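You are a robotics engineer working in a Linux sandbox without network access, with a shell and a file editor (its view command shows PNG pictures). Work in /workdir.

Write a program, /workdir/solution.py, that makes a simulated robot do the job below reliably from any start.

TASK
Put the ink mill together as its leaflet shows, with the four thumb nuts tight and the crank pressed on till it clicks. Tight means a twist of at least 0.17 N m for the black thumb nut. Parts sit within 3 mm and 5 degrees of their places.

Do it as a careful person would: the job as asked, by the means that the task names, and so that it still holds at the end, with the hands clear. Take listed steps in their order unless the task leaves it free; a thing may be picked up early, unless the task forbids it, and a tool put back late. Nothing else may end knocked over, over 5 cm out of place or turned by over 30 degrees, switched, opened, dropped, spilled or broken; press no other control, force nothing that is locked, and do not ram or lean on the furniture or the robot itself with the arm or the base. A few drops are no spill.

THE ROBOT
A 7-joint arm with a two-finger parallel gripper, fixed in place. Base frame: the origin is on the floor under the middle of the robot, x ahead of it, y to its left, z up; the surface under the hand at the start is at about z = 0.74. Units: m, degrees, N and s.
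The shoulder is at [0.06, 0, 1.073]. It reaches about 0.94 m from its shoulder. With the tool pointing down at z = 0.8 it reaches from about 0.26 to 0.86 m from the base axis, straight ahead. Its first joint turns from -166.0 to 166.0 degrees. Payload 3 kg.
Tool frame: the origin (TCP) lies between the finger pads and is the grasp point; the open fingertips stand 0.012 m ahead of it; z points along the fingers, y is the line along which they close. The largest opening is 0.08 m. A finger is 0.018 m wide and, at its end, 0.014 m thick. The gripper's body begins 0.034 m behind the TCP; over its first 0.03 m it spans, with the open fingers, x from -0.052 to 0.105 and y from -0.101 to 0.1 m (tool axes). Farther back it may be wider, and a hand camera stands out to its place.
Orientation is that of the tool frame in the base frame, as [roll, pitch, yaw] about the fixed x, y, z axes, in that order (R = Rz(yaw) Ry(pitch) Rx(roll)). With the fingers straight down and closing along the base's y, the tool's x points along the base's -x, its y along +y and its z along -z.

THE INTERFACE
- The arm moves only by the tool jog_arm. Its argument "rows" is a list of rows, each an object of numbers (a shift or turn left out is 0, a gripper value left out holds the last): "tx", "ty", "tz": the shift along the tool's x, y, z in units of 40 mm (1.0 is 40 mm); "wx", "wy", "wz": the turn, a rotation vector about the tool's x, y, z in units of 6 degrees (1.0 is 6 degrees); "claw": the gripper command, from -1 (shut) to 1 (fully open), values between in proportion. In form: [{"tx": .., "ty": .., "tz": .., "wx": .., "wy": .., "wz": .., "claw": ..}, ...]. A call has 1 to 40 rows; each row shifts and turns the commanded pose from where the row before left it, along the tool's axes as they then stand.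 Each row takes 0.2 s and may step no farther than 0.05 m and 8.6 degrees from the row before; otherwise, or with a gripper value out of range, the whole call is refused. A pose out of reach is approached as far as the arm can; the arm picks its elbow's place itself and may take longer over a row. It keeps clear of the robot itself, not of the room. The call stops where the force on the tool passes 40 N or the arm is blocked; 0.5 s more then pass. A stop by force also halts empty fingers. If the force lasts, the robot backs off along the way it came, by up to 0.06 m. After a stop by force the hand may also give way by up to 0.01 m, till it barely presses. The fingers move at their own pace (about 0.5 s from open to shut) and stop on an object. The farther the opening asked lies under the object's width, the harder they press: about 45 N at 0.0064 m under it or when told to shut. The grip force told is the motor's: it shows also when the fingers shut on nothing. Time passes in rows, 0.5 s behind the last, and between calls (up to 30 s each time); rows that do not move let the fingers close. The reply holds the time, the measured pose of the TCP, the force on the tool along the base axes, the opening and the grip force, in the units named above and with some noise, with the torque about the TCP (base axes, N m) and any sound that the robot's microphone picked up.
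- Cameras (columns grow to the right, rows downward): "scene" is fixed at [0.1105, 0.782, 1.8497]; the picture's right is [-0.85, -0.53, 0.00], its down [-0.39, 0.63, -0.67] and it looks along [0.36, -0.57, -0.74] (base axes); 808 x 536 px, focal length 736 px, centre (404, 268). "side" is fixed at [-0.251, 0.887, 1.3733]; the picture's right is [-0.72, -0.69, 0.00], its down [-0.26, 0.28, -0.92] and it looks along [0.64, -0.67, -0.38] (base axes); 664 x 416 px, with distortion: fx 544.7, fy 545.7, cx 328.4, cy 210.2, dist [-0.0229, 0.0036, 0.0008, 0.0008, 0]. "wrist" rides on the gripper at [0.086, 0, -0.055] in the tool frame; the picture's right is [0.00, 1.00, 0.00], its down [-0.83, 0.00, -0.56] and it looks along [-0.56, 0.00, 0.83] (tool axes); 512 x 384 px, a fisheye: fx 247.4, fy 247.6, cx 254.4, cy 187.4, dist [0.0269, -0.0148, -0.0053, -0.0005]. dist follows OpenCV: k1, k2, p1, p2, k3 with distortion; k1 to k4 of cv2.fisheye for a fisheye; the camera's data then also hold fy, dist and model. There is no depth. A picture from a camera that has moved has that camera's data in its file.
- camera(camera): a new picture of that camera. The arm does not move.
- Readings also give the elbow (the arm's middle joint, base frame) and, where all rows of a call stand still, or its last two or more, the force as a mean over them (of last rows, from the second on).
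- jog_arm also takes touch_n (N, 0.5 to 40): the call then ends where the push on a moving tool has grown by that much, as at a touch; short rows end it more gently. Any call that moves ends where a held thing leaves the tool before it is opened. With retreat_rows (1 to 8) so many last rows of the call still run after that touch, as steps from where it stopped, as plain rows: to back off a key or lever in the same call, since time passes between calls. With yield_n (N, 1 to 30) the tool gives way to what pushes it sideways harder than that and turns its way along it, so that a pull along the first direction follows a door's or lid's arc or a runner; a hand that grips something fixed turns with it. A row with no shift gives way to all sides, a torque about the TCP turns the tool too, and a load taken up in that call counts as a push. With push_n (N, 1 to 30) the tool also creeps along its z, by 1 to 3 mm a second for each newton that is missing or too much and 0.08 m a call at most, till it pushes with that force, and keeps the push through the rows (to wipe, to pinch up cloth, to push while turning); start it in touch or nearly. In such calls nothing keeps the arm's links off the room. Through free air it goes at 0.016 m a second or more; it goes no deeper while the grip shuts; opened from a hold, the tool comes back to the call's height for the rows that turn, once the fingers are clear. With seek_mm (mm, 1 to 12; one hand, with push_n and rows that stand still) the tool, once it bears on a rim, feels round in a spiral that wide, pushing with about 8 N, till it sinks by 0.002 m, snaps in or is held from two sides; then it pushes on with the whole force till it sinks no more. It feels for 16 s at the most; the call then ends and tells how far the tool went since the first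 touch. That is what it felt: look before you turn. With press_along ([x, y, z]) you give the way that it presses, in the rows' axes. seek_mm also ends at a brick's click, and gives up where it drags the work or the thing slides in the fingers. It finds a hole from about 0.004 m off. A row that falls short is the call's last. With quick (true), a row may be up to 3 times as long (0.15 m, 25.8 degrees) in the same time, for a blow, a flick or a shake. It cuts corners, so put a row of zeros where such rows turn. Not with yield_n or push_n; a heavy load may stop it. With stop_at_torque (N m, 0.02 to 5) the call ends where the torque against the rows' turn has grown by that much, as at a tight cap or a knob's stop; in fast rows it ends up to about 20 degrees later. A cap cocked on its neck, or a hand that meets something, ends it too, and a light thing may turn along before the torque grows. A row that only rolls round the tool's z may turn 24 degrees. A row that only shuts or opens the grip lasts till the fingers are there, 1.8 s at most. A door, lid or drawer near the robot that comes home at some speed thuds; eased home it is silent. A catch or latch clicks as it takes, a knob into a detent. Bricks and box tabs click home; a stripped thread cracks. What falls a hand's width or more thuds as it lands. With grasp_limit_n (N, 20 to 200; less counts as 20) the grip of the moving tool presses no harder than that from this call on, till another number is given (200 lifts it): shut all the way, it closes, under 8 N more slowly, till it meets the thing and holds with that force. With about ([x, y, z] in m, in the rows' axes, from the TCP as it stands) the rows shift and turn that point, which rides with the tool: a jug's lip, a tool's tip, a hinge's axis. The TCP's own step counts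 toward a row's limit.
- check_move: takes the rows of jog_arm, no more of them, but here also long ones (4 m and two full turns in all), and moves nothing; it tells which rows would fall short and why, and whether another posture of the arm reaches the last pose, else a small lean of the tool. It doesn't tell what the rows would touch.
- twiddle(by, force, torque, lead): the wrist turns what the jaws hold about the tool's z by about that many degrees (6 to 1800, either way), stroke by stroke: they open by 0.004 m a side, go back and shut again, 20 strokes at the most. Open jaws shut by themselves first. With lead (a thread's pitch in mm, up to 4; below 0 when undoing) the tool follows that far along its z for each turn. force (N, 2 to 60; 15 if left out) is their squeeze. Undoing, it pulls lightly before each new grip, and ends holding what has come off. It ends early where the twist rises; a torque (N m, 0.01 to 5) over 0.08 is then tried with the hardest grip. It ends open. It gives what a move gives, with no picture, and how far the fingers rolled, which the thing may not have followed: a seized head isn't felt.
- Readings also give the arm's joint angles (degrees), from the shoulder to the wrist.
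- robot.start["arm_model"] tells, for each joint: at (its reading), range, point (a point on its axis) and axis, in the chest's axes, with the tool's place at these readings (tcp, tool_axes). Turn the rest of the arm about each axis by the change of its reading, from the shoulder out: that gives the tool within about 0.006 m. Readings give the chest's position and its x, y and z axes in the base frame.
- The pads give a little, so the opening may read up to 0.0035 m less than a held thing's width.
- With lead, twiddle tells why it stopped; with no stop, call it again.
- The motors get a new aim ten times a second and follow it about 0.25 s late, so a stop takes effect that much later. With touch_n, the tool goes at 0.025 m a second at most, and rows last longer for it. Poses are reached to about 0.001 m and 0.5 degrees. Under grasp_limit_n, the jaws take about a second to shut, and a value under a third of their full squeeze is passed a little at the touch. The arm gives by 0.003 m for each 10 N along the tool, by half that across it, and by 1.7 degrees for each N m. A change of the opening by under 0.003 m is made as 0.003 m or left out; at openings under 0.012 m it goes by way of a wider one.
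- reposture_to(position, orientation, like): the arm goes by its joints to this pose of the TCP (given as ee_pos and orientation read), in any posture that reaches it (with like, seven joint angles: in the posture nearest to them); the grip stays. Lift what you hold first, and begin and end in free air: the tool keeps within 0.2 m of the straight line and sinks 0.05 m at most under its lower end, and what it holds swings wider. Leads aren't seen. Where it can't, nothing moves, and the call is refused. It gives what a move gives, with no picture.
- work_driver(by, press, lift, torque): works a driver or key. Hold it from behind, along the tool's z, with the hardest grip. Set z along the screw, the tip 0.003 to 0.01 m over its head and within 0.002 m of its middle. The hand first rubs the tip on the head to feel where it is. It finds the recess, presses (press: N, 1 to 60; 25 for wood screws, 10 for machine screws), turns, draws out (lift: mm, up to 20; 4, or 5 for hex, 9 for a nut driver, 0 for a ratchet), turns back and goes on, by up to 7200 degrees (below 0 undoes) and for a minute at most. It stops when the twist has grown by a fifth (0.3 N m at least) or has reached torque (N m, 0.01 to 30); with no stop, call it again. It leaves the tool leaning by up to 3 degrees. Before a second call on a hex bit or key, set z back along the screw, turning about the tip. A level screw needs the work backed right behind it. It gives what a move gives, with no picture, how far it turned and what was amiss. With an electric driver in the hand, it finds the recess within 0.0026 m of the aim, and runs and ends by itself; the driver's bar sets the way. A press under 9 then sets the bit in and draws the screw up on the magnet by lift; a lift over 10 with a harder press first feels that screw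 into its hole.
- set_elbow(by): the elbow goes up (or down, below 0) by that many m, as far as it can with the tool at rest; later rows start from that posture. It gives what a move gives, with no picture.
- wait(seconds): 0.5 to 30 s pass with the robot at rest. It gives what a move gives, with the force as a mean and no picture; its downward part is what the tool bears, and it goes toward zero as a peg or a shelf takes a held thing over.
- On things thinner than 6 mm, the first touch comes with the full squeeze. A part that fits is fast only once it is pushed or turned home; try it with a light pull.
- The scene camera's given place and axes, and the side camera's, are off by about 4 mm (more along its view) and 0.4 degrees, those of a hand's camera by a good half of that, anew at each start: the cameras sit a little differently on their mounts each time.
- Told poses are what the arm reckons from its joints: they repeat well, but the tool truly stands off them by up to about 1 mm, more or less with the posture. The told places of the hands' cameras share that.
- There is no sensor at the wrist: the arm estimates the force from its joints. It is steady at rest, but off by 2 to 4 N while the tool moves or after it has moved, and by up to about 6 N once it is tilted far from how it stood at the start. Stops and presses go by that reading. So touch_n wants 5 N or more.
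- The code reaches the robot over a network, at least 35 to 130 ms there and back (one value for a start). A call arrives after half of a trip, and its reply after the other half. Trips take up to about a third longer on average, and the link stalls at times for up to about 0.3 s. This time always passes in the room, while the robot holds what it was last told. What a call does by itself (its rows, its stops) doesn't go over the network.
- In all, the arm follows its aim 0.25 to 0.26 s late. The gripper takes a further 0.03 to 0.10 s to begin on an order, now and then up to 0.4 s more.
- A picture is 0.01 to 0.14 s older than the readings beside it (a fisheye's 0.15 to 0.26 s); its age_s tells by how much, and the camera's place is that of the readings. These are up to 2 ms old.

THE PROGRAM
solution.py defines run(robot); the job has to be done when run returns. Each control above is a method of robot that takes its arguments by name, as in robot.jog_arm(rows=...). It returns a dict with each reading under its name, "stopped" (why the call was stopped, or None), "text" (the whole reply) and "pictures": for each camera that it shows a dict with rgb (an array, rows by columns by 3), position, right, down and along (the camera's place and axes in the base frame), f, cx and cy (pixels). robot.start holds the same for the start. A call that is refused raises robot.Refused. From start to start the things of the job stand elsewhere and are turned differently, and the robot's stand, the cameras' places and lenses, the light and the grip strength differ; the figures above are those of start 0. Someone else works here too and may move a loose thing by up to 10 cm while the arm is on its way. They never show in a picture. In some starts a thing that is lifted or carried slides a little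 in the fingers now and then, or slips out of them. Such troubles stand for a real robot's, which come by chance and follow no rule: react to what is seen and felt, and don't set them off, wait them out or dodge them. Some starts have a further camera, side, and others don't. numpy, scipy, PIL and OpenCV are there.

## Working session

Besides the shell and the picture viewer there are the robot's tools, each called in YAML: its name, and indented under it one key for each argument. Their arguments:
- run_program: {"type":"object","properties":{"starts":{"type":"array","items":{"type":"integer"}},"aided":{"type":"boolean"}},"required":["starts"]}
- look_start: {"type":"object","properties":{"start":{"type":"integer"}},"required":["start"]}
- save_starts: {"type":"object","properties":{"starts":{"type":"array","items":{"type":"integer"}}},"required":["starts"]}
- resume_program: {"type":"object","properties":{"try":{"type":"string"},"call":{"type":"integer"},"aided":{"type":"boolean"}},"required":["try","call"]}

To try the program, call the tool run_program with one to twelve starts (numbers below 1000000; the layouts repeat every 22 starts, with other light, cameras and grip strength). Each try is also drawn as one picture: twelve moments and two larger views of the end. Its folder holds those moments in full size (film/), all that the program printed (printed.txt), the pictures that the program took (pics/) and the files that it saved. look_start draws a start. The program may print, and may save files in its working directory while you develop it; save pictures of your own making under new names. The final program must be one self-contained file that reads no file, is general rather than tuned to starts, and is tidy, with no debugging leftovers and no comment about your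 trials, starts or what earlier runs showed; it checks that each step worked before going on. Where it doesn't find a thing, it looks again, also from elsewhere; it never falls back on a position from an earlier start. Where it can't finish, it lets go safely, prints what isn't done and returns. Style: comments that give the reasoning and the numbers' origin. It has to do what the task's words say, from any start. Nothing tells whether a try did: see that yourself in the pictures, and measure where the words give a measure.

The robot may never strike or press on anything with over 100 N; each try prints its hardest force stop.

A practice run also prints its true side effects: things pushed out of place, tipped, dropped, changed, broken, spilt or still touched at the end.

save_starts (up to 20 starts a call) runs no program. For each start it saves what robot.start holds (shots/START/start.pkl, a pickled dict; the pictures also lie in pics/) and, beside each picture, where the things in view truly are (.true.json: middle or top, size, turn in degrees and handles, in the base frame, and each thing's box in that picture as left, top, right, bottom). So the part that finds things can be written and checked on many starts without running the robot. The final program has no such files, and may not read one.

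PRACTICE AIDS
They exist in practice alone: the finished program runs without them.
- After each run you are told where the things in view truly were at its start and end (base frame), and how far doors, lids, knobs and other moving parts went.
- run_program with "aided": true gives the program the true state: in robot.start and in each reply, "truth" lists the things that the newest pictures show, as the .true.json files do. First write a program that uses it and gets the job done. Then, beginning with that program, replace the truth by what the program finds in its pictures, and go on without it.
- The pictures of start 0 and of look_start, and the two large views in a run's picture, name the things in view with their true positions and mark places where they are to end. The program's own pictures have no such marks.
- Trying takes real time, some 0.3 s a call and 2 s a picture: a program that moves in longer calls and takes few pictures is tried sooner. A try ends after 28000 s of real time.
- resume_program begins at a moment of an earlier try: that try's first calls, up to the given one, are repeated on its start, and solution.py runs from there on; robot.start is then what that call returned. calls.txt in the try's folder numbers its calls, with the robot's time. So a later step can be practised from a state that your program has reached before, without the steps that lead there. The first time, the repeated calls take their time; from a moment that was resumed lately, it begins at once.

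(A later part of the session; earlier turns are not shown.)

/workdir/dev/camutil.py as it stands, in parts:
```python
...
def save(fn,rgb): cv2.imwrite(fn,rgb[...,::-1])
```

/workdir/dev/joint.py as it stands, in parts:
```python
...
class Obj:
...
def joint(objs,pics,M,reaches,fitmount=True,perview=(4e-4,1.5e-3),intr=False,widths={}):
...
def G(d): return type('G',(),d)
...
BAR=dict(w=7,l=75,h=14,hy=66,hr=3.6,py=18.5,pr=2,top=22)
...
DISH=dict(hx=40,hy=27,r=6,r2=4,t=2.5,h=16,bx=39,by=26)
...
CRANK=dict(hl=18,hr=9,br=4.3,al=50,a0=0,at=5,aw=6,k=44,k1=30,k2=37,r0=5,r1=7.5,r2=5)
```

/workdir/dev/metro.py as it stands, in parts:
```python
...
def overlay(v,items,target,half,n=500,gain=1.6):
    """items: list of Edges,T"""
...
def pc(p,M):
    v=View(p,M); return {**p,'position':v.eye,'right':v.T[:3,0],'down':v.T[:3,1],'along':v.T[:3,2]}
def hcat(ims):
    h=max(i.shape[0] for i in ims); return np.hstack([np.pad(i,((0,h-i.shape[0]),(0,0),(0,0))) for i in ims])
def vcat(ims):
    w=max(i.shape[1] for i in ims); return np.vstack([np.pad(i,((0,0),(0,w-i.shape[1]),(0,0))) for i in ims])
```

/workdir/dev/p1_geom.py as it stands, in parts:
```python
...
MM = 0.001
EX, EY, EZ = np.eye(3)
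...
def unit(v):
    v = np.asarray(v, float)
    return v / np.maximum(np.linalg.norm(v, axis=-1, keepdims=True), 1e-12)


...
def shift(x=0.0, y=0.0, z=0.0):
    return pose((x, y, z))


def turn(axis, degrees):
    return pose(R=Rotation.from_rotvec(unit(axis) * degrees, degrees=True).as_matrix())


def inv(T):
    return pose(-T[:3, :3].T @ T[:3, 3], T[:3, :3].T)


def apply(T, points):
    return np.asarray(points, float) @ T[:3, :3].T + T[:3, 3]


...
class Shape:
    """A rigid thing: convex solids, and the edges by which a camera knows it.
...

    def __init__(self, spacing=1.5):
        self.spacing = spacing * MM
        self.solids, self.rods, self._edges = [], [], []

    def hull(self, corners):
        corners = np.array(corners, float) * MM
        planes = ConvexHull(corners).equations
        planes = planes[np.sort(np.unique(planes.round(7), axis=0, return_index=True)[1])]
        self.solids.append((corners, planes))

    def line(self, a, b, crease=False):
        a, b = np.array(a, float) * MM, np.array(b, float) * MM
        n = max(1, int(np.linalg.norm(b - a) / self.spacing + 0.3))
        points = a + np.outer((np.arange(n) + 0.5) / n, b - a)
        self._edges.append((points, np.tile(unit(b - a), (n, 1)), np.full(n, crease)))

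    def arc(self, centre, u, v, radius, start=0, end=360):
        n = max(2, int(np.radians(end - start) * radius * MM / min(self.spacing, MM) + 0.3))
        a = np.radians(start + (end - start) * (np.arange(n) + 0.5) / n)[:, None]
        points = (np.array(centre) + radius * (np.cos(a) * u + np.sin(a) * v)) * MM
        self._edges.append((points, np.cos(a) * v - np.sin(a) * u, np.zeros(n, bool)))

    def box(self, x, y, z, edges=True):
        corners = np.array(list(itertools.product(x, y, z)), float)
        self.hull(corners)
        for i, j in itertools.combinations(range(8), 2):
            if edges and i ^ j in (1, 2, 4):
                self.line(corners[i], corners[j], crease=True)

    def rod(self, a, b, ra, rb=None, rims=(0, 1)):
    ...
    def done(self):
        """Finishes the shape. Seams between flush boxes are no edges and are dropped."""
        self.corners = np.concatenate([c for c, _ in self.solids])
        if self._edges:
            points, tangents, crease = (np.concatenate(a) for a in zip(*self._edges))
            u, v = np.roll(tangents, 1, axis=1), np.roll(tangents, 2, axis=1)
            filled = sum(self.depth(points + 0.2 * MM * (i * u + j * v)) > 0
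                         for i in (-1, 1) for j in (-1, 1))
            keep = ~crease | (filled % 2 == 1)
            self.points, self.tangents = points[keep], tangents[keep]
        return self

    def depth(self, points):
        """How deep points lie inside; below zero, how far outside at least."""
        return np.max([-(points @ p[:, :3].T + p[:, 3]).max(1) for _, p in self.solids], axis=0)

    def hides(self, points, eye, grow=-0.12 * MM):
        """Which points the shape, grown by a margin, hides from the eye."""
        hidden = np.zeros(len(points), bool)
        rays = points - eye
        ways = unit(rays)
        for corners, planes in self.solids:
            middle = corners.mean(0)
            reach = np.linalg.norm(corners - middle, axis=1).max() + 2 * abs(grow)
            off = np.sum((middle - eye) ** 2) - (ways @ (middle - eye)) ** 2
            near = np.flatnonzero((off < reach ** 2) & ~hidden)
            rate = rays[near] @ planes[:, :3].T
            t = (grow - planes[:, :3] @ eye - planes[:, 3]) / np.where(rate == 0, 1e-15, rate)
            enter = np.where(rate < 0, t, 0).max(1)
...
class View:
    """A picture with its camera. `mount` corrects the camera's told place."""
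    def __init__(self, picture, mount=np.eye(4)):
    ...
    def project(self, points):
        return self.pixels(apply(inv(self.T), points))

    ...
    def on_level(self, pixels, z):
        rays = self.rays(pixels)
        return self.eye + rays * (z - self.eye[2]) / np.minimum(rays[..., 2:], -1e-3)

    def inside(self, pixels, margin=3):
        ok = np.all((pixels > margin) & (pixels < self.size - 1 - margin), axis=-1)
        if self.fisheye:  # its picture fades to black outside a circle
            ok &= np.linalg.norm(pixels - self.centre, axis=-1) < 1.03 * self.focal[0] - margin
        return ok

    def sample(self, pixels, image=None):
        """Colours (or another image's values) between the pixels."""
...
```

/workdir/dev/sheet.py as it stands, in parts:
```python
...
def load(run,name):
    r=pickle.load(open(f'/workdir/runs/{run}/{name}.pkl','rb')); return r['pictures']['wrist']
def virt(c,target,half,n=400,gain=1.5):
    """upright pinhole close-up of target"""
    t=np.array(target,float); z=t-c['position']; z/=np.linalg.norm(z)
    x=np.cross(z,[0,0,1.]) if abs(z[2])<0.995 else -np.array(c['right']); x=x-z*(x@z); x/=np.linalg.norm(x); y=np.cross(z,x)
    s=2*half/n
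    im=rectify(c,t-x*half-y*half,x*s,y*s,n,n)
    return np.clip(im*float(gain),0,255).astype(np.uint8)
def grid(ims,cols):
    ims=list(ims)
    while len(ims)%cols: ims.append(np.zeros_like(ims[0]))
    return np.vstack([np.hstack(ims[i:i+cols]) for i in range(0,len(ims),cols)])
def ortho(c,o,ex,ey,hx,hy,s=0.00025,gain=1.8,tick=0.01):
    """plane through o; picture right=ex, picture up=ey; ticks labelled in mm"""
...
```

run_program:
  starts: [3]

```text
start 3: the program ran to its end; ended at 173 s after 203 calls; force stops 0; side effects: none; picture: runs/004_start3/film.png
truly, at the start (base frame, m): blue catch dish middle [0.432, -0.414, 0.748], turned -43.0 degrees; brass bearing block middle [0.533, 0.023, 0.751], turned 41.0 degrees; brass bearing block middle [0.666, 0.084, 0.751], turned -31.0 degrees; brass bearing block middle [0.486, 0.181, 0.751], turned -54.0 degrees; brass bearing block middle [0.548, -0.199, 0.751], turned 159.0 degrees; brass bearing block middle [0.713, -0.267, 0.751], turned -72.0 degrees; brass bearing block middle [0.589, 0.231, 0.751], turned -137.0 degrees; white roller middle [0.6, -0.361, 0.764], turned 159.0 degrees; white roller middle [0.715, -0.406, 0.764], turned 159.0 degrees; grey drive roller middle [0.652, -0.39, 0.764], turned -22.0 degrees; cap bar middle [0.493, -0.191, 0.751], turned 166.0 degrees; cap bar middle [0.759, 0.032, 0.751], turned -2.0 degrees; copper hopper middle [0.47, -0.059, 0.758], turned -19.0 degrees; red gear guard middle [0.69, -0.559, 0.777], turned -123.0 degrees; black thumb nut middle [0.736, 0.193, 0.748], turned 130.0 degrees; black thumb nut middle [0.608, 0.036, 0.748], turned -3.0 degrees
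truly, at the end (base frame, m): blue catch dish middle [0.432, -0.414, 0.748], turned -43.0 degrees; brass bearing block middle [0.533, 0.023, 0.751], turned 41.0 degrees; brass bearing block middle [0.666, 0.084, 0.751], turned -31.0 degrees; brass bearing block middle [0.486, 0.181, 0.751], turned -54.0 degrees; brass bearing block middle [0.548, -0.199, 0.751], turned 159.0 degrees; brass bearing block middle [0.713, -0.267, 0.751], turned -72.0 degrees; brass bearing block middle [0.589, 0.231, 0.751], turned -137.0 degrees; white roller middle [0.6, -0.361, 0.764], turned 159.0 degrees; white roller middle [0.715, -0.406, 0.764], turned 159.0 degrees; grey drive roller middle [0.652, -0.39, 0.764], turned -22.0 degrees; cap bar middle [0.493, -0.191, 0.751], turned 166.0 degrees; cap bar middle [0.759, 0.032, 0.751], turned -2.0 degrees; copper hopper middle [0.47, -0.059, 0.758], turned -19.0 degrees; red gear guard middle [0.69, -0.559, 0.777], turned -123.0 degrees; black thumb nut middle [0.736, 0.193, 0.748], turned 130.0 degrees; black thumb nut middle [0.608, 0.036, 0.748], turned -3.0 degrees
76.1, -2.4, 90.4] [-0.1, -0.8, 1.1] [0.03, 0.09, 0.0] 0.08 0.2 None
wx+0.2 153.8 [0.6873, -0.4548, 0.9316] [-176.0, -2.4, 90.4] [0.3, -0.9, 1.2] [0.05, 0.11, 0.0] 0.08 0.0 None
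wx+0.2 155.4 [0.6874, -0.4547, 0.9317] [-175.6, -2.2, 90.4] [0.5, -1.1, 0.8] [0.08, 0.13, 0.0] 0.08 0.1 None
wait 158.0 [0.6874, -0.4548, 0.9317] [-175.6, -2.2, 90.4] [0.5, -1.0, 0.8] [0.08, 0.14, 0.0] 0.08 0.1 None
claw0.5 159.2 [0.6878, -0.4557, 0.9318] [-175.6, -2.2, 90.4] [-0.6, -0.9, 0.2] [0.01, 0.03, 0.02] 0.06 0.0 None
claw0 160.5 [0.6878, -0.4557, 0.9318] [-175.6, -2.2, 90.4] [-0.6, -0.9, 0.2] [0.02, 0.03, 0.02] 0.04 0.0 None
claw-0.4 161.8 [0.6878, -0.4557, 0.9318] [-175.6, -2.2, 90.4] [-0.6, -0.9, 0.2] [0.02, 0.03, 0.02] 0.024 0.0 None
claw-0.6 163.0 [0.6878, -0.4557, 0.9318] [-175.6, -2.2, 90.4] [-0.6, -0.9, 0.3] [0.01, 0.03, 0.01] 0.016 0.0 None
claw-1 164.3 [0.6878, -0.4557, 0.9318] [-175.6, -2.2, 90.4] [-0.6, -0.9, 0.3] [0.02, 0.03, 0.02] 0.0 29.5 None
touch 166.0 [0.6874, -0.4556, 0.9119] [-175.6, -2.2, 90.4] [0.0, -0.2, 1.2] [-0.04, 0.0, 0.15] 0.0 29.3 None
t: 166.0
ee_pos: [0.6874, -0.4556, 0.9119]
orientation: [-175.6, -2.2, 90.4]
contact_force: [0.0, -0.2, 1.2]
wrist_torque: [-0.04, 0.0, 0.15]
width: 0.0
finger_force: 29.3
joint angles: [-39.1, 85.5, 85.1, 5.6, -85.3, 98.9, 55.9]
elbow: [0.3571, -0.1349, 1.0911]
out of reach, approached as far as the arm can: row 3 (row 3: joint 4 at its end (1 is at the shoulder); short by 0.01 m and 0.0 degrees)
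joints allow a turn about the tool's z of: [60.0, -260.0]
chest position: [0.0001, -0.0, 1.073]
chest axes: [[1.0, 0.0, 0.0], [0.0, 1.0, 0.0], [0.0, 0.0, 1.0]]
still 167.3 [0.6874, -0.4555, 0.912] [-175.6, -2.2, 90.4] [-0.1, -0.2, 1.1] [-0.04, 0.0, 0.14] 0.0 29.6 None
up.5 168.5 [0.6873, -0.4556, 0.9126] [-175.6, -2.2, 90.4] [-0.3, -0.1, 0.9] [-0.05, 0.01, 0.07] 0.0 29.2 None
up.5 169.7 [0.6873, -0.4556, 0.9126] [-175.6, -2.2, 90.4] [-0.3, -0.1, 0.9] [-0.06, 0.0, 0.07] 0.0 29.5 None
up.5 170.9 [0.6873, -0.4554, 0.9136] [-175.6, -2.2, 90.4] [0.3, -0.5, 0.8] [0.02, 0.08, 0.08] 0.0 29.4 None
up.5 172.1 [0.6873, -0.4554, 0.9136] [-175.6, -2.2, 90.4] [0.3, -0.5, 0.8] [0.02, 0.07, 0.08] 0.0 29.5 None
{'stopped': None, 'text': 'would fall short: row 1, 2 (row 1: the arm is stretched; short by 0.463 m and 0.0 degrees; no clear posture reaches the last pose from here)', 'would fall short': 'row 1, 2 (row 1: the arm is stretched; short by 0.463 m and 0.0 degrees; no clear posture reaches the last pose from here)', 'pictures': {}}
```

```bash
cd /workdir && cut -c1-260 runs/004_start3/printed.txt | head -40
```

```text
go [ 0.7464 -0.5385  0.93  ] err [-69.   23.1   0. ] None [-39.6, 71.9, -1.0, 23.8, 0.9, 84.3, 114.5]
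go [ 0.7464 -0.5385  0.85  ] err [-69.   23.2  79. ] None [-39.6, 70.6, -1.0, 26.3, 0.9, 83.2, 114.5]
go [ 0.7227 -0.5087  0.85  ] err [-42.1  -4.3  71.4] None [-39.4, 71.9, -0.7, 25.0, 0.6, 83.1, 111.6]
go [ 0.6682 -0.5925  0.87  ] err [ 12.6  76.1 -16. ] None [-41.3, 75.8, 5.2, 27.9, -5.0, 76.4, 53.3]
go [0.5461 0.0079 0.93  ] err [ 1.304e+02 -5.062e+02 -1.000e-01] None [-39.3, 81.5, 2.9, 6.1, -2.4, 92.5, 51.6]
go [0.5461 0.0079 0.785 ] err [ 130.8 -505.2  145.2] None [-39.1, 81.4, 2.8, 6.2, -2.6, 92.6, 51.4]
go [0.553  0.0216 0.785 ] err [ 124.3 -517.1  144.1] None [-39.0, 81.7, 2.8, 5.7, -2.6, 92.7, 51.5]
go [0.5481 0.0361 0.785 ] err [ 129.7 -529.7  143.2] None [-38.9, 81.4, 2.9, 6.3, -2.5, 92.9, 50.6]
go [0.5344 0.043  0.785 ] err [ 143.9 -535.3  143.5] None [-38.8, 81.6, 2.9, 5.9, -2.5, 93.1, 50.2]
go [0.5199 0.0381 0.785 ] err [ 158.9 -529.1  143.5] None [-38.6, 81.5, 2.7, 6.0, -2.7, 93.2, 50.8]
go [ 0.6773 -0.16    0.93  ] err [   2.1 -328.4    0.6] None [-38.8, 81.3, 7.2, 6.1, -6.8, 93.7, 52.3]
go [ 0.6773 -0.16    0.86  ] err [   3.2 -325.6   69.1] None [-38.5, 81.9, 7.1, 5.3, -6.8, 94.0, 53.5]
go [ 0.6652 -0.1693  0.86  ] err [  16.4 -314.    68. ] None [-38.4, 81.3, 7.0, 6.3, -6.7, 94.0, 55.6]
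go [ 0.65   -0.1673  0.86  ] err [  33.  -313.8   68.8] None [-38.5, 81.3, 12.1, 6.4, -11.7, 94.1, 54.8]
go [ 0.6407 -0.1552  0.86  ] err [  42.9 -324.    68.3] None [-38.3, 81.8, 12.0, 5.5, -11.8, 94.4, 53.9]
go [ 0.6427 -0.14    0.86  ] err [  41.1 -337.7   67.5] None [-38.7, 81.3, 16.6, 6.6, -16.0, 94.5, 53.7]
go [ 0.6548 -0.1307  0.86  ] err [  29.5 -345.7   67.7] None [-38.5, 81.5, 16.6, 6.2, -16.0, 94.6, 53.8]
go [ 0.67   -0.1327  0.86  ] err [  15.  -342.2   67.6] None [-38.6, 81.9, 22.0, 5.7, -21.4, 94.9, 54.1]
go [ 0.6429 -0.197   0.91  ] err [  43.2 -275.1   17.4] None [-38.6, 81.7, 25.4, 6.1, -25.1, 95.1, 55.1]
go [ 0.707  -0.1671  0.91  ] err [ -20.  -302.3   17.3] None [-38.8, 81.6, 29.6, 6.6, -29.1, 95.4, 54.5]
go [ 0.6771 -0.103   0.91  ] err [  10.9 -364.4   16.4] None [-38.7, 82.0, 33.8, 6.0, -33.3, 95.7, 53.7]
go [0.5 0.  1.1] err [ 188.5 -466.1 -172.5] None [-38.9, 82.0, 38.6, 6.2, -38.0, 95.9, 53.5]
go [0.4  0.1  1.15] err [ 287.6 -563.5 -221.4] None [-39.0, 82.0, 43.9, 6.3, -43.4, 96.9, 54.4]
0 [0.6876, -0.4635, 0.9285] [-177.2, -2.0, 90.9]
go [0.4  0.1  1.15] err [ 287.2 -562.5 -219.9] None [-38.8, 82.3, 46.1, 5.6, -45.5, 97.3, 54.8]
1 [0.6873, -0.4625, 0.9299] [-177.2, -2.1, 90.4]
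go [0.4  0.1  1.15] err [ 287.5 -560.7 -219. ] None [-39.2, 82.1, 52.2, 6.4, -51.8, 97.8, 55.3]
2 [0.6874, -0.461, 0.9311] [-176.8, -2.1, 90.5]
go [0.4  0.1  1.15] err [ 287.8 -559.6 -218.4] None [-39.4, 82.3, 57.3, 6.4, -56.8, 98.1, 55.5]
3 [0.6879, -0.4595, 0.9317] [-176.7, -2.1, 90.4]
go [0.45 0.3  0.9 ] err [ 237.9 -758.3   31.8] None [-39.0, 82.7, 61.5, 5.6, -61.1, 98.5, 54.9]
go [0.45 0.3  0.8 ] err [ 238.3 -756.8  132.2] None [-39.6, 82.7, 65.4, 6.6, -64.7, 98.8, 54.9]
s 131.2 [0.6883, -0.4568, 0.9322] [-176.6, -2.5, 91.4] [0.6, -0.3, 0.5] [-0.1, 0.13, 0.09] 0.08 0.2 None
still 132.0 [0.6883, -0.4568, 0.9322] [-176.6, -2.5, 91.4] [0.6, -0.3, 0.5] [-0.1, 0.12, 0.09] 0.08 0.0 None
still 132.8 [0.6883, -0.4568, 0.9322] [-176.6, -2.5, 91.4] [0.6, -0.3, 0.5] [-0.1, 0.12, 0.09] 0.08 0.0 None
still 133.6 [0.6883, -0.4568, 0.9322] [-176.6, -2.5, 91.4] [0.5, -0.3, 0.5] [-0.1, 0.13, 0.09] 0.08 0.0 None
x+0.25 134.4 [0.6883, -0.4568, 0.9322] [-176.6, -2.5, 91.4] [0.5, -0.3, 0.4] [-0.1, 0.12, 0.09] 0.08 0.0 None
x+0.25 135.2 [0.6883, -0.4568, 0.9322] [-176.6, -2.5, 91.4] [0.5, -0.3, 0.5] [-0.1, 0.11, 0.09] 0.08 0.0 None
x+0.25 136.1 [0.6881, -0.4559, 0.9321] [-176.5, -2.6, 91.4] [1.1, -0.1, 0.0] [-0.05, 0.15, 0.07] 0.08 0.1 None
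x+0.25 136.9 [0.6882, -0.4559, 0.9321] [-176.5, -2.6, 91.4] [1.2, -0.1, 0.1] [-0.06, 0.16, 0.06] 0.08 0.1 None
```

```bash
cd /workdir/dev && cat > t4.py <<'EOF'
from joint import *
import os
pics={f[:-4]:load('004_start3',f[:-4]) for f in os.listdir('../runs/004_start3') if f.endswith('.pkl') and f[:4] in('hopp','cran','dish','claw','guar')}
v=lambda n,k:[f'{n}{i}' for i in range(k)]
dd=dict(DISH); dd.update(r=8,r2=6,bx=39.3,by=26.4)
objs=[Obj('dish',dish,dd,shift(.432,-.414,.74)@turn(EZ,-43),v('dish',3),free=set())]
M,dv=joint(objs,pics,np.eye(4),(9,7,5,4,3,3,2))
pickle.dump(M,open('M3.pkl','wb'))
L=lambda n:pc(pics[n],M)
H=shift(.47,-.059,.74)@turn(EZ,-19)
a=ortho(L('hopper5'),apply(H,[0,0,0.003]),H[:3,0],H[:3,1],0.07,0.03,s=0.00018,gain=1.4)
b=ortho(L('hopper0'),apply(H,[0,0,0.02]),-H[:3,0],EZ,0.07,0.03,s=0.00018,gain=1.4)
c=[virt(L(f'crank{i}'),(0.485,-0.311,0.749),0.045,388,1.5) for i in (0,2,4,6)]
e=ortho(L('crank8'),(0.485,-0.311,0.749),EX,EY,0.05,0.04,s=0.0002,gain=1.5)
f=[cv2.resize(pics[f'claw{i}']['rgb'][190:384,96:416],None,fx=1.6,fy=1.6,interpolation=cv2.INTER_CUBIC) for i in (1,4)]
save('../pics/a.png',vcat([hcat([a,b]),hcat(c),hcat([e]+f)]))
EOF
python3 t4.py
```

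```text
mount [ 0.64 -1.2   0.24] [-0.81  0.16 -0.25] +- [0.79 0.42 0.32] K [ 0. -0. -0.] [0. 0. 0.] med 0.337
dish [ 431.63 -414.06  740.  ] [  0.    0.  -42.2] 
```

View /workdir/pics/a.png

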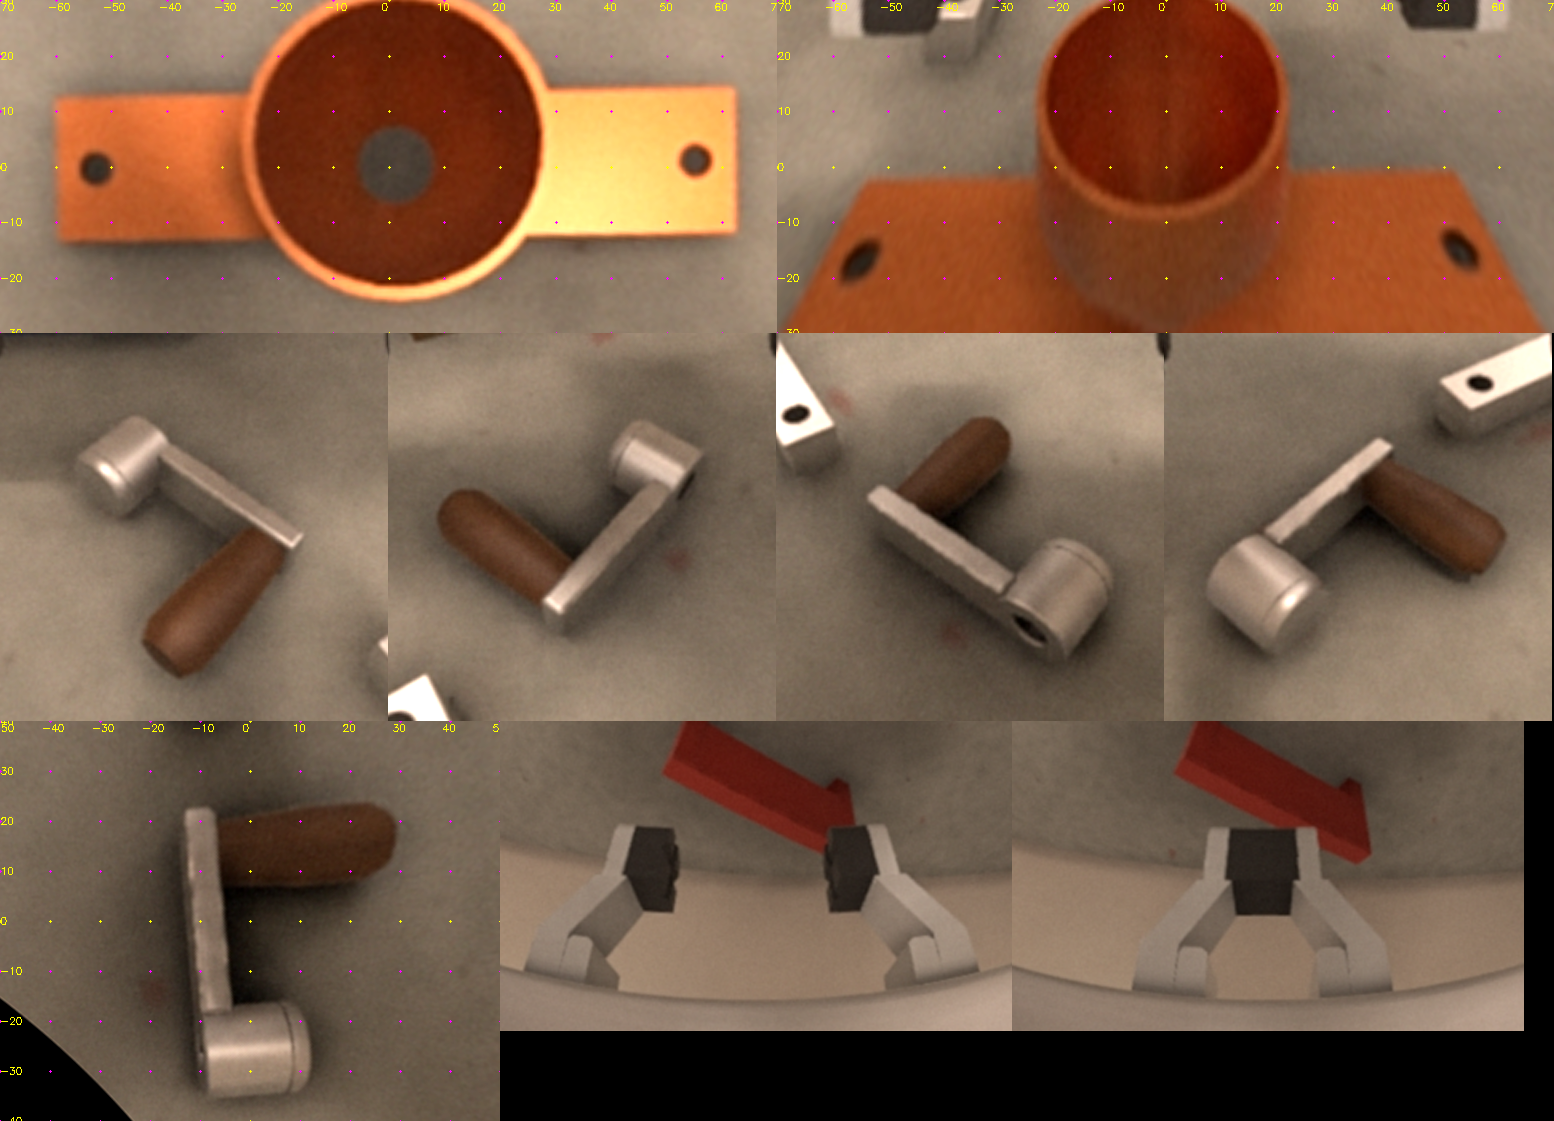

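```bash
cd /workdir/dev && cat >> joint.py <<'EOF'
def hopper(d):
    g=G(d); s=Shape(); s.box((-g.l,g.l),(-g.w,g.w),(0,g.t))
    s.rod((0,0,g.t),(0,0,g.z1),g.r0,g.r,rims=()); s.rod((0,0,g.z1),(0,0,g.h),g.r,rims=(1,)); s.arc((0,0,g.h),EX,EY,g.ri)
    for k in (-1,1): s.arc((k*g.hx,0,g.t),EX,EY,g.hr)
    return s.done()
HOP=dict(l=61,w=13,t=3,z1=24,r0=8,r=21,h=36,ri=19.3,hx=54,hr=3)
def guard(d):
    g=G(d); s=Shape(2)
    for k in (-1,1): s.box((-g.w,g.w),sorted((k*g.li,k*g.l)),(0,g.h))
    s.box((-g.w,g.w),(-g.li,g.li),(g.z1,g.h))
    s.box((g.p,g.w),(-g.li,g.li),(g.z0,g.z1))
    return s.done()
GUARD=dict(w=8,l=73,li=59.5,h=75,z0=24,z1=71,p=5)
EOF
cat > t5.py <<'EOF'
from joint import *
import os
pics={f[:-4]:load('004_start3',f[:-4]) for f in os.listdir('../runs/004_start3') if f.endswith('.pkl') and f[:4] in('hopp','cran','dish','claw','guar')}
v=lambda n,k:[f'{n}{i}' for i in range(k)]
dd=dict(DISH); dd.update(r=8,r2=6,bx=39.3,by=26.4)
cc=dict(CRANK); cc.update(hl=20,al=47,k=40,k1=32,k2=40,r0=6,r1=8,r2=5.5)
C=shift(0.485-0.009,-0.311-0.0255,0.749)@turn(EZ,93)@turn(EX,180)
objs=[Obj('dish',dish,dd,shift(.432,-.414,.74)@turn(EZ,-43),v('dish',3),free=set()),
 Obj('hopper',hopper,HOP,shift(.47,-.059,.74)@turn(EZ,-19),v('hopper',8),free=set(HOP)-{'h','l'}),
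 Obj('crank',crank,cc,C,v('crank',10),pf=range(6)),
 Obj('bar',bar,{**BAR,'h':12},shift(.493,-.191,.74)@turn(EZ,166),['crank3','crank4','crank5','crank6','hopper0','hopper1','hopper2'],free=set(BAR)-{'l'})]
M,dv=joint(objs,pics,pickle.load(open('M3.pkl','rb')),(9,7,5,4,4,3,3,2,2))
pickle.dump(M,open('M3.pkl','wb'))
O={o.name:o for o in objs}
ov=lambda n,i,h,dz=0.01:overlay(O[n].es[i].view,[(O[n].es[i],O[n].T)],apply(O[n].T,dz),h,400,1.3)
ims=[ov('hopper',1,.06,[0,0,.015]),ov('hopper',7,.06,[0,0,.015]),ov('crank',2,.04,[.02,.015,0]),ov('crank',6,.04,[.02,.015,0])]
pics0={f'guard{i}':load('003_start0',f'guard{i}') for i in range(6)}
pics0.update({f'roll{i}':load('003_start0',f'roll{i}') for i in range(5)})
M0=pickle.load(open('joint0.pkl','rb'))[0]
og=Obj('guard',guard,GUARD,shift(.706,-.366,.74)@turn(EZ,-92),v('guard',6),free=set(GUARD)-{'h'})
joint([og],pics0,M0,(5,4,4,3,3,2),fitmount=False); O['guard']=og
ims+=[ov('guard',0,.09,[0,0,.04]),ov('guard',3,.09,[0,0,.04]),virt(pc(pics0['guard0'],M0),(.706,-.366,.78),0.09,400,2.5),virt(pc(pics0['roll0'],M0),(.74,-.305,.764),0.02,400,2)]
save('../pics/a.png',grid(ims,4))
EOF
python3 t5.py
```

```text
mount [ 1.32 -0.05  0.91] [-0.09 -0.08  0.14] +- [0.14 0.14 0.14] K [ 0. -0. -0.] [0. 0. 0.] med 0.166
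dish [ 431.74 -414.27  740.  ] [  0.     0.   -42.64] 
hopper [470.5  -59.28 740.  ] [  0.    0.  -18.7] w=12.98 t=2.70 z1=19.20 r0=10.25 r=20.28 ri=20.29 hx=54.05 hr=2.83
crank [ 474.56 -337.25  748.34] [179.51   2.19  94.17] hl=18.93 hr=9.03 br=4.76 al=46.68 a0=0.28 at=5.63 aw=6.65 k=40.03 k1=35.40 k2=40.08 r0=6.29 r1=7.78 r2=5.55
bar [ 492.88 -191.    740.  ] [  0.     0.   166.13] w=6.91 h=12.40 hy=66.01 hr=3.35 py=18.31 pr=2.29 top=22.33
mount [ 0.56 -0.42 -2.97] [-0.26  0.24 -0.  ] +- [0. 0. 0.] K [-0. -0. -0.] [0. 0. 0.] med 0.134
guard [ 705.6  -365.54  740.  ] [  0.     0.   -91.77] w=7.82 l=72.83 li=59.49 z0=24.26? z1=71.37 p=4.26?
```

View /workdir/pics/a.png

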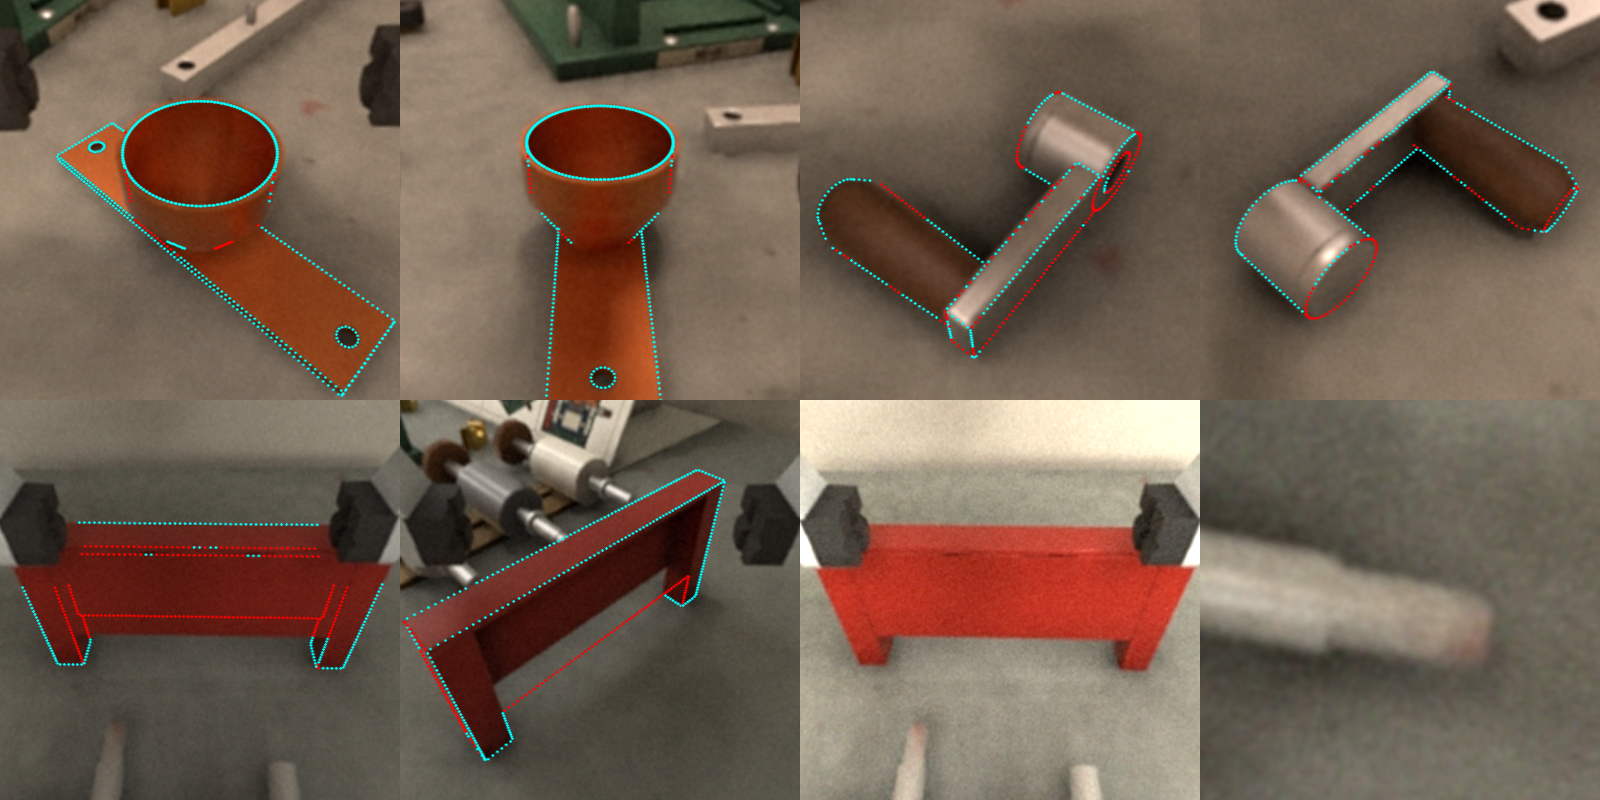

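```bash
cd /workdir/dev && python3 - <<'EOF'
import re
s=open('p1_geom.py').read()
s=s.replace('''    def __init__(self, spacing=1.5):
        self.spacing = spacing * MM
        self.solids, self.rods, self._edges = [], [], []
''','''    def __init__(self, spacing=1.5, colour=None):
        self.spacing, self.colour = spacing * MM, colour
        self.solids, self.colours, self.rods, self._edges = [], [], [], []
''')
s=s.replace('''        self.solids.append((corners, planes))
''','''        self.solids.append((corners, planes))
        self.colours.append(self.colour)
''')
s=s.replace('''            self.points, self.tangents = points[keep], tangents[keep]
        return self
''','''            self.points, self.tangents = points[keep], tangents[keep]
        return self

    def skin(self, spacing):
        """Points spread over the surface, their outward normals and their colours."""
        rng = np.random.default_rng(0)
        found = []
        for (corners, _), colour in zip(self.solids, self.colours):
            hull = ConvexHull(corners)
            faces = corners[hull.simplices]
            area = np.linalg.norm(np.cross(*(faces[:, 1:] - faces[:, :1]).swapaxes(0, 1)), axis=1)
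            n = int(area.sum() / 2 / spacing ** 2) + 1
            pick = np.searchsorted(np.cumsum(area), (np.arange(n) + 0.5) / n * area.sum())
            points = np.einsum("ni,nij->nj", rng.dirichlet(np.ones(3), n), faces[pick])
            found.append((points, hull.equations[pick, :3], np.full(n, colour, object)))
        points, normals, colours = (np.concatenate(a) for a in zip(*found))
        outer = self.depth(points + 0.3 * MM * normals) < 0
        return points[outer], normals[outer], colours[outer]
''')
open('p1_geom.py','w').write(s)
EOF
cat > p2_shapes.py <<'EOF'


# ---------------------------------------------------------------- the mill
# Measures are in mm, taken from close pictures of the parts. The mill's axes:
# x from the dish to the back, y toward the gears, z up; the origin lies on the
# table amid the four studs. Each part is drawn turned as it sits in the mill.

WALL_Y, STUD_X, PITCH = 54, 66, 37  # the walls' middles, the studs, slot to slot
BASE_TOP, SLOT_FLOOR, WALL_TOP, STUD_TOP = 10, 45, 67, 88
AXLE_Z, BAR_HEIGHT, GUARD_Y = 61, 12, 78
SIDES = (-1, 1)


def span(side, a, b):
    return sorted((side * a, side * b))


def frame_shape():
    s = Shape(2.0, "green")
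    s.box((-81.5, 81.5), (-65.6, 91.3), (0, BASE_TOP))
    for k in SIDES:
        wall = span(k, WALL_Y - 3.9, WALL_Y + 3.9)
        s.box((-57.4, 57.4), wall, (BASE_TOP, SLOT_FLOOR))
        for j in SIDES:
            s.box(span(j, 9.4, PITCH - 9.4), wall, (SLOT_FLOOR, WALL_TOP))
            s.box(span(j, PITCH + 9.4, 57.4), wall, (SLOT_FLOOR, WALL_TOP))
            s.box(span(j, 57.4, 74.6), span(k, WALL_Y - 6.7, WALL_Y + 6.7), (BASE_TOP, WALL_TOP))
    s.colour = None
    for k in SIDES:
        s.rod((k * STUD_X, GUARD_Y, BASE_TOP), (k * STUD_X, GUARD_Y, 30.5), 2, rims=(1,))
        for j in SIDES:
            s.rod((j * STUD_X, k * WALL_Y, WALL_TOP), (j * STUD_X, k * WALL_Y, STUD_TOP), 2.9)
            s.arc((j * 75, k * 30, 11.2), EX, EY, 3.8)  # the heads of the screws in the base
    return s.done()


def dish_shape():
    s = Shape(1.5, "blue")
    for x, y, r, z in ((27, 40, 8, 16), (24.5, 37.5, 6, 16), (26.4, 39.3, 8, 0)):
        for j in SIDES:
            s.line((j * x, r - y, z), (j * x, y - r, z))
            s.line((r - x, j * y, z), (x - r, j * y, z))
            for k in SIDES:
                s.arc((j * (x - r), k * (y - r), z), j * EX, k * EY, r, 0, 90)
    s.hull([(j * (x - a), k * (y - b), z) for j in SIDES for k in SIDES
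            for x, y, z in ((27, 40, 16), (26.4, 39.3, 0)) for a, b in ((0, 8), (2.4, 2.4), (8, 0))])
    return s.done()


def block_shape():
    s = Shape(1.0, "brass")
    s.box((-6.5, 6.5), (-7.4, 7.4), (0, 10.7), edges=False)
    for j in SIDES:
        s.box(span(j, 6.5, 8.7), (-7.4, 7.4), (0, 22))
        s.line((-6.5, j * 7.4, 0), (6.5, j * 7.4, 0))
        s.arc((0, j * 7.4, 16.3), EX, EZ, 5.3, 180, 360)
        for k in SIDES:
            s.box(span(j, 8.7, 12.9), span(k, 4.4, 7.4), (0, 22))
    return s.done()


def roller_shape(drive):
    s = Shape(1.5, "grey" if drive else "white")
    s.rod((0, -27.5, 0), (0, 27.5, 0), 18.2)
    s.colour = "brown"
    s.rod((0, 72.2, 0), (0, 80.2, 0), 18.4)
    s.colour = None
    s.rod((0, -68, 0), (0, 72.2, 0), 4.9, rims=(0,))
    for k in SIDES:
        s.rod((0, k * 42.1, 0), (0, k * 44.6, 0), 8)
    if drive:
        s.rod((0, -83, 0), (0, -68, 0), 3.8, rims=(0,))
    return s.done()


def bar_shape():
    s = Shape(1.5, "white")
    s.box((-75, 75), (-7, 7), (0, BAR_HEIGHT + 0.2))
    s.colour = None
    for k in SIDES:
        s.arc((k * STUD_X, 0, BAR_HEIGHT + 0.2), EX, EY, 3.45)
        s.rod((k * PITCH / 2, 0, BAR_HEIGHT), (k * PITCH / 2, 0, 22), 2.3, rims=(0,))
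    return s.done()


def nut_shape():
    s = Shape(1.0, "black")
    s.rod((0, 0, 0), (0, 0, 16), 11.9)
    for z in (0, 16):
        s.arc((0, 0, z), EX, EY, 3.45)
    return s.done()


def hopper_shape():
    s = Shape(1.5, "copper")
    s.box((-13, 13), (-61, 61), (0, 2.8))
    s.rod((0, 0, 2.8), (0, 0, 20), 9.5, 21, rims=())
    s.rod((0, 0, 20), (0, 0, 36), 21, rims=())
    s.arc((0, 0, 36), EX, EY, 20.2)
    for k in SIDES:
        s.arc((0, k * WALL_Y, 2.8), EX, EY, 2.9)
    return s.done()


def guard_shape():
    s = Shape(2.0, "red")
    s.box((-59.5, 59.5), (-7.9, 7.9), (71.5, 75))
    s.box((-59.5, 59.5), (5, 7.9), (17, 71.5))
    for k in SIDES:
        s.box(span(k, 59.5, 72.9), (-7.9, 7.9), (0, 75))
    return s.done()


def crank_shape():
    """The origin is the mouth of the bore."""
    s = Shape(1.0, "brown")
    s.rod((0, -5.5, -40), (0, -35, -40), 6.3, 7.8, rims=())
    s.rod((0, -35, -40), (0, -40, -40), 7.8, 5.5, rims=(1,))
    s.colour = None
    s.rod((0, 0, 0), (0, -19, 0), 9)
    s.arc((0, 0, 0), EX, EZ, 4.6)
    s.box((-6.6, 6.6), (-5.5, 0), (-46.7, -7.5))
    return s.done()
EOF
cat > t6.py <<'EOF'
import json,pickle
exec(open('p1_geom.py').read()+open('p2_shapes.py').read())
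from sheet import save,grid
np.set_printoptions(precision=2,suppress=True,linewidth=150)
SH=dict(dish=dish_shape(),block=block_shape(),white=roller_shape(0),grey=roller_shape(1),bar=bar_shape(),nut=nut_shape(),hopper=hopper_shape(),guard=guard_shape())
def truth(i):
    seen={}
    for c in ['scene','wrist','side']:
        for t in json.load(open(f'../shots/{i}/pics/000_{c}.true.json'))['things']: seen[tuple(t['centre'])]=t
    out=[]
    for t in seen.values():
        k=t['name'].split()[-1]; x,y,z=t['centre']; a=t['yaw']
        if k=='roller':
            k=t['name'].split()[0]
            if k=='white': T=shift(x,y,.7637)@turn(EZ,a+180)@shift(0,-0.0065,0)
            else: T=shift(x,y,.7637)@turn(EZ,a)@shift(0,0.001,0)
        else: T=shift(x,y,.74)@turn(EZ,a+90)
        out.append((k,T))
    return out
if __name__=='__main__':
  import collections
  S=collections.defaultdict(list)
  for i in range(20):
    st=pickle.load(open(f'../shots/{i}/start.pkl','rb'))
    for cam in ('scene','wrist'):
        v=View(st['pictures'][cam])
        g=np.stack(np.meshgrid(np.arange(0,v.size[0],6),np.arange(0,v.size[1],6)),-1).reshape(-1,2)
        P=v.on_level(g,.74); r=np.hypot(P[:,0]-.06,P[:,1]); ok=(r>.35)&(r<.75)&(P[:,0]>0.1)&v.inside(g)
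        ref=np.median(v.sample(g[ok]),0)
        if cam=='wrist' : print(i,ref,end=' ')
        S['table'].append(v.sample(g[ok])[::20]/ref)
        for k,T in truth(i):
            p,n,c=SH[k].skin(0.003); e=apply(inv(T),v.eye); vis=(np.sum(unit(e-p)*n,1)>0.5)&~SH[k].hides(p,e)
            px=v.project(apply(T,p)); vis&=v.inside(px,20)
            if cam=='wrist': vis&=px[:,1]<235
            for col in set(c)-{None}:
                m=vis&(c==col)
                if m.sum()>5: S[k+'/'+col].append(np.median(v.sample(px[m]),0)[None]/ref)
  print()
  for k,a in S.items():
    a=np.concatenate(a); hsv=cv2.cvtColor(a[None].astype(np.float32),cv2.COLOR_RGB2HSV)[0]; hsv[:,0]=(hsv[:,0]+60)%360-60
    print(k,len(a),'H',np.percentile(hsv[:,0],[10,25,50,75,90]),'S',np.percentile(hsv[:,1],[10,25,50,75,90]),'V',np.percentile(hsv[:,2],[10,25,50,75,90]))
EOF
python3 t6.py
```

```text
0 [87.72 85.29 75.79] 1 [97.27 94.21 88.96] 2 [105.75 104.48  94.21] 3 [124.5  108.13  91.37] 4 [101.88  97.21  86.44] 5 [128.74 103.28  83.71] 6 [80.15 76.89 67.63] 7 [101.2   99.34  91.83] 8 [114.63 104.28  86.97] 9 [108.72 105.48  91.07] 10 [137.52 132.19 123.73] 11 [105.49  99.85  86.83] 12 [103.79 102.98  92.28] 13 [107.06 101.23  91.13] 14 [112.29 107.47  91.92] 15 [104.32  92.55  79.47] 16 [130.33 138.59 133.67] 17 [95.05 88.63 75.91] 18 [110.87 103.85  88.69] 19 [104.76 104.22  92.7 ] 
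table 5242 H [ 16.98  41.15 173.77 218.04 237.82] S [0.01 0.01 0.02 0.05 0.23] V [0.68 0.89 1.01 1.13 1.26]
dish/blue 35 H [221.   221.76 222.54 223.59 223.8 ] S [0.39 0.46 0.48 0.5  0.5 ] V [0.76 0.88 0.94 1.03 1.13]
block/brass 201 H [35.15 38.14 40.81 44.1  49.  ] S [0.19 0.35 0.46 0.54 0.59] V [0.68 0.77 0.87 1.   1.17]
white/brown 54 H [21.19 22.77 25.18 27.13 28.97] S [0.31 0.45 0.5  0.57 0.6 ] V [0.57 0.61 0.65 0.69 0.73]
white/white 54 H [-6.    9.05 16.59 20.32 25.38] S [0.03 0.04 0.04 0.05 0.07] V [1.16 1.38 1.47 1.52 1.62]
grey/brown 30 H [20.39 22.21 24.41 26.51 28.7 ] S [0.28 0.47 0.5  0.56 0.59] V [0.57 0.61 0.65 0.69 0.75]
grey/grey 28 H [-41.8  -32.89 254.14 281.51 287.98] S [0.03 0.03 0.04 0.05 0.07] V [0.63 0.68 0.72 0.74 0.83]
bar/white 72 H [-21.63 153.21 234.84 251.84 280.01] S [0.02 0.02 0.03 0.05 0.07] V [0.87 1.06 1.28 1.51 1.69]
hopper/copper 27 H [19.09 20.51 21.82 23.16 25.58] S [0.6  0.63 0.68 0.71 0.75] V [0.83 0.87 0.9  0.92 0.99]
guard/red 31 H [4.09 4.45 4.99 5.6  6.86] S [0.55 0.64 0.71 0.73 0.74] V [0.74 0.81 0.9  0.96 1.  ]
nut/black 68 H [-33.72 -11.64  13.86 238.56 260.94] S [0.02 0.03 0.04 0.05 0.06] V [0.41 0.43 0.49 0.59 0.71]
```

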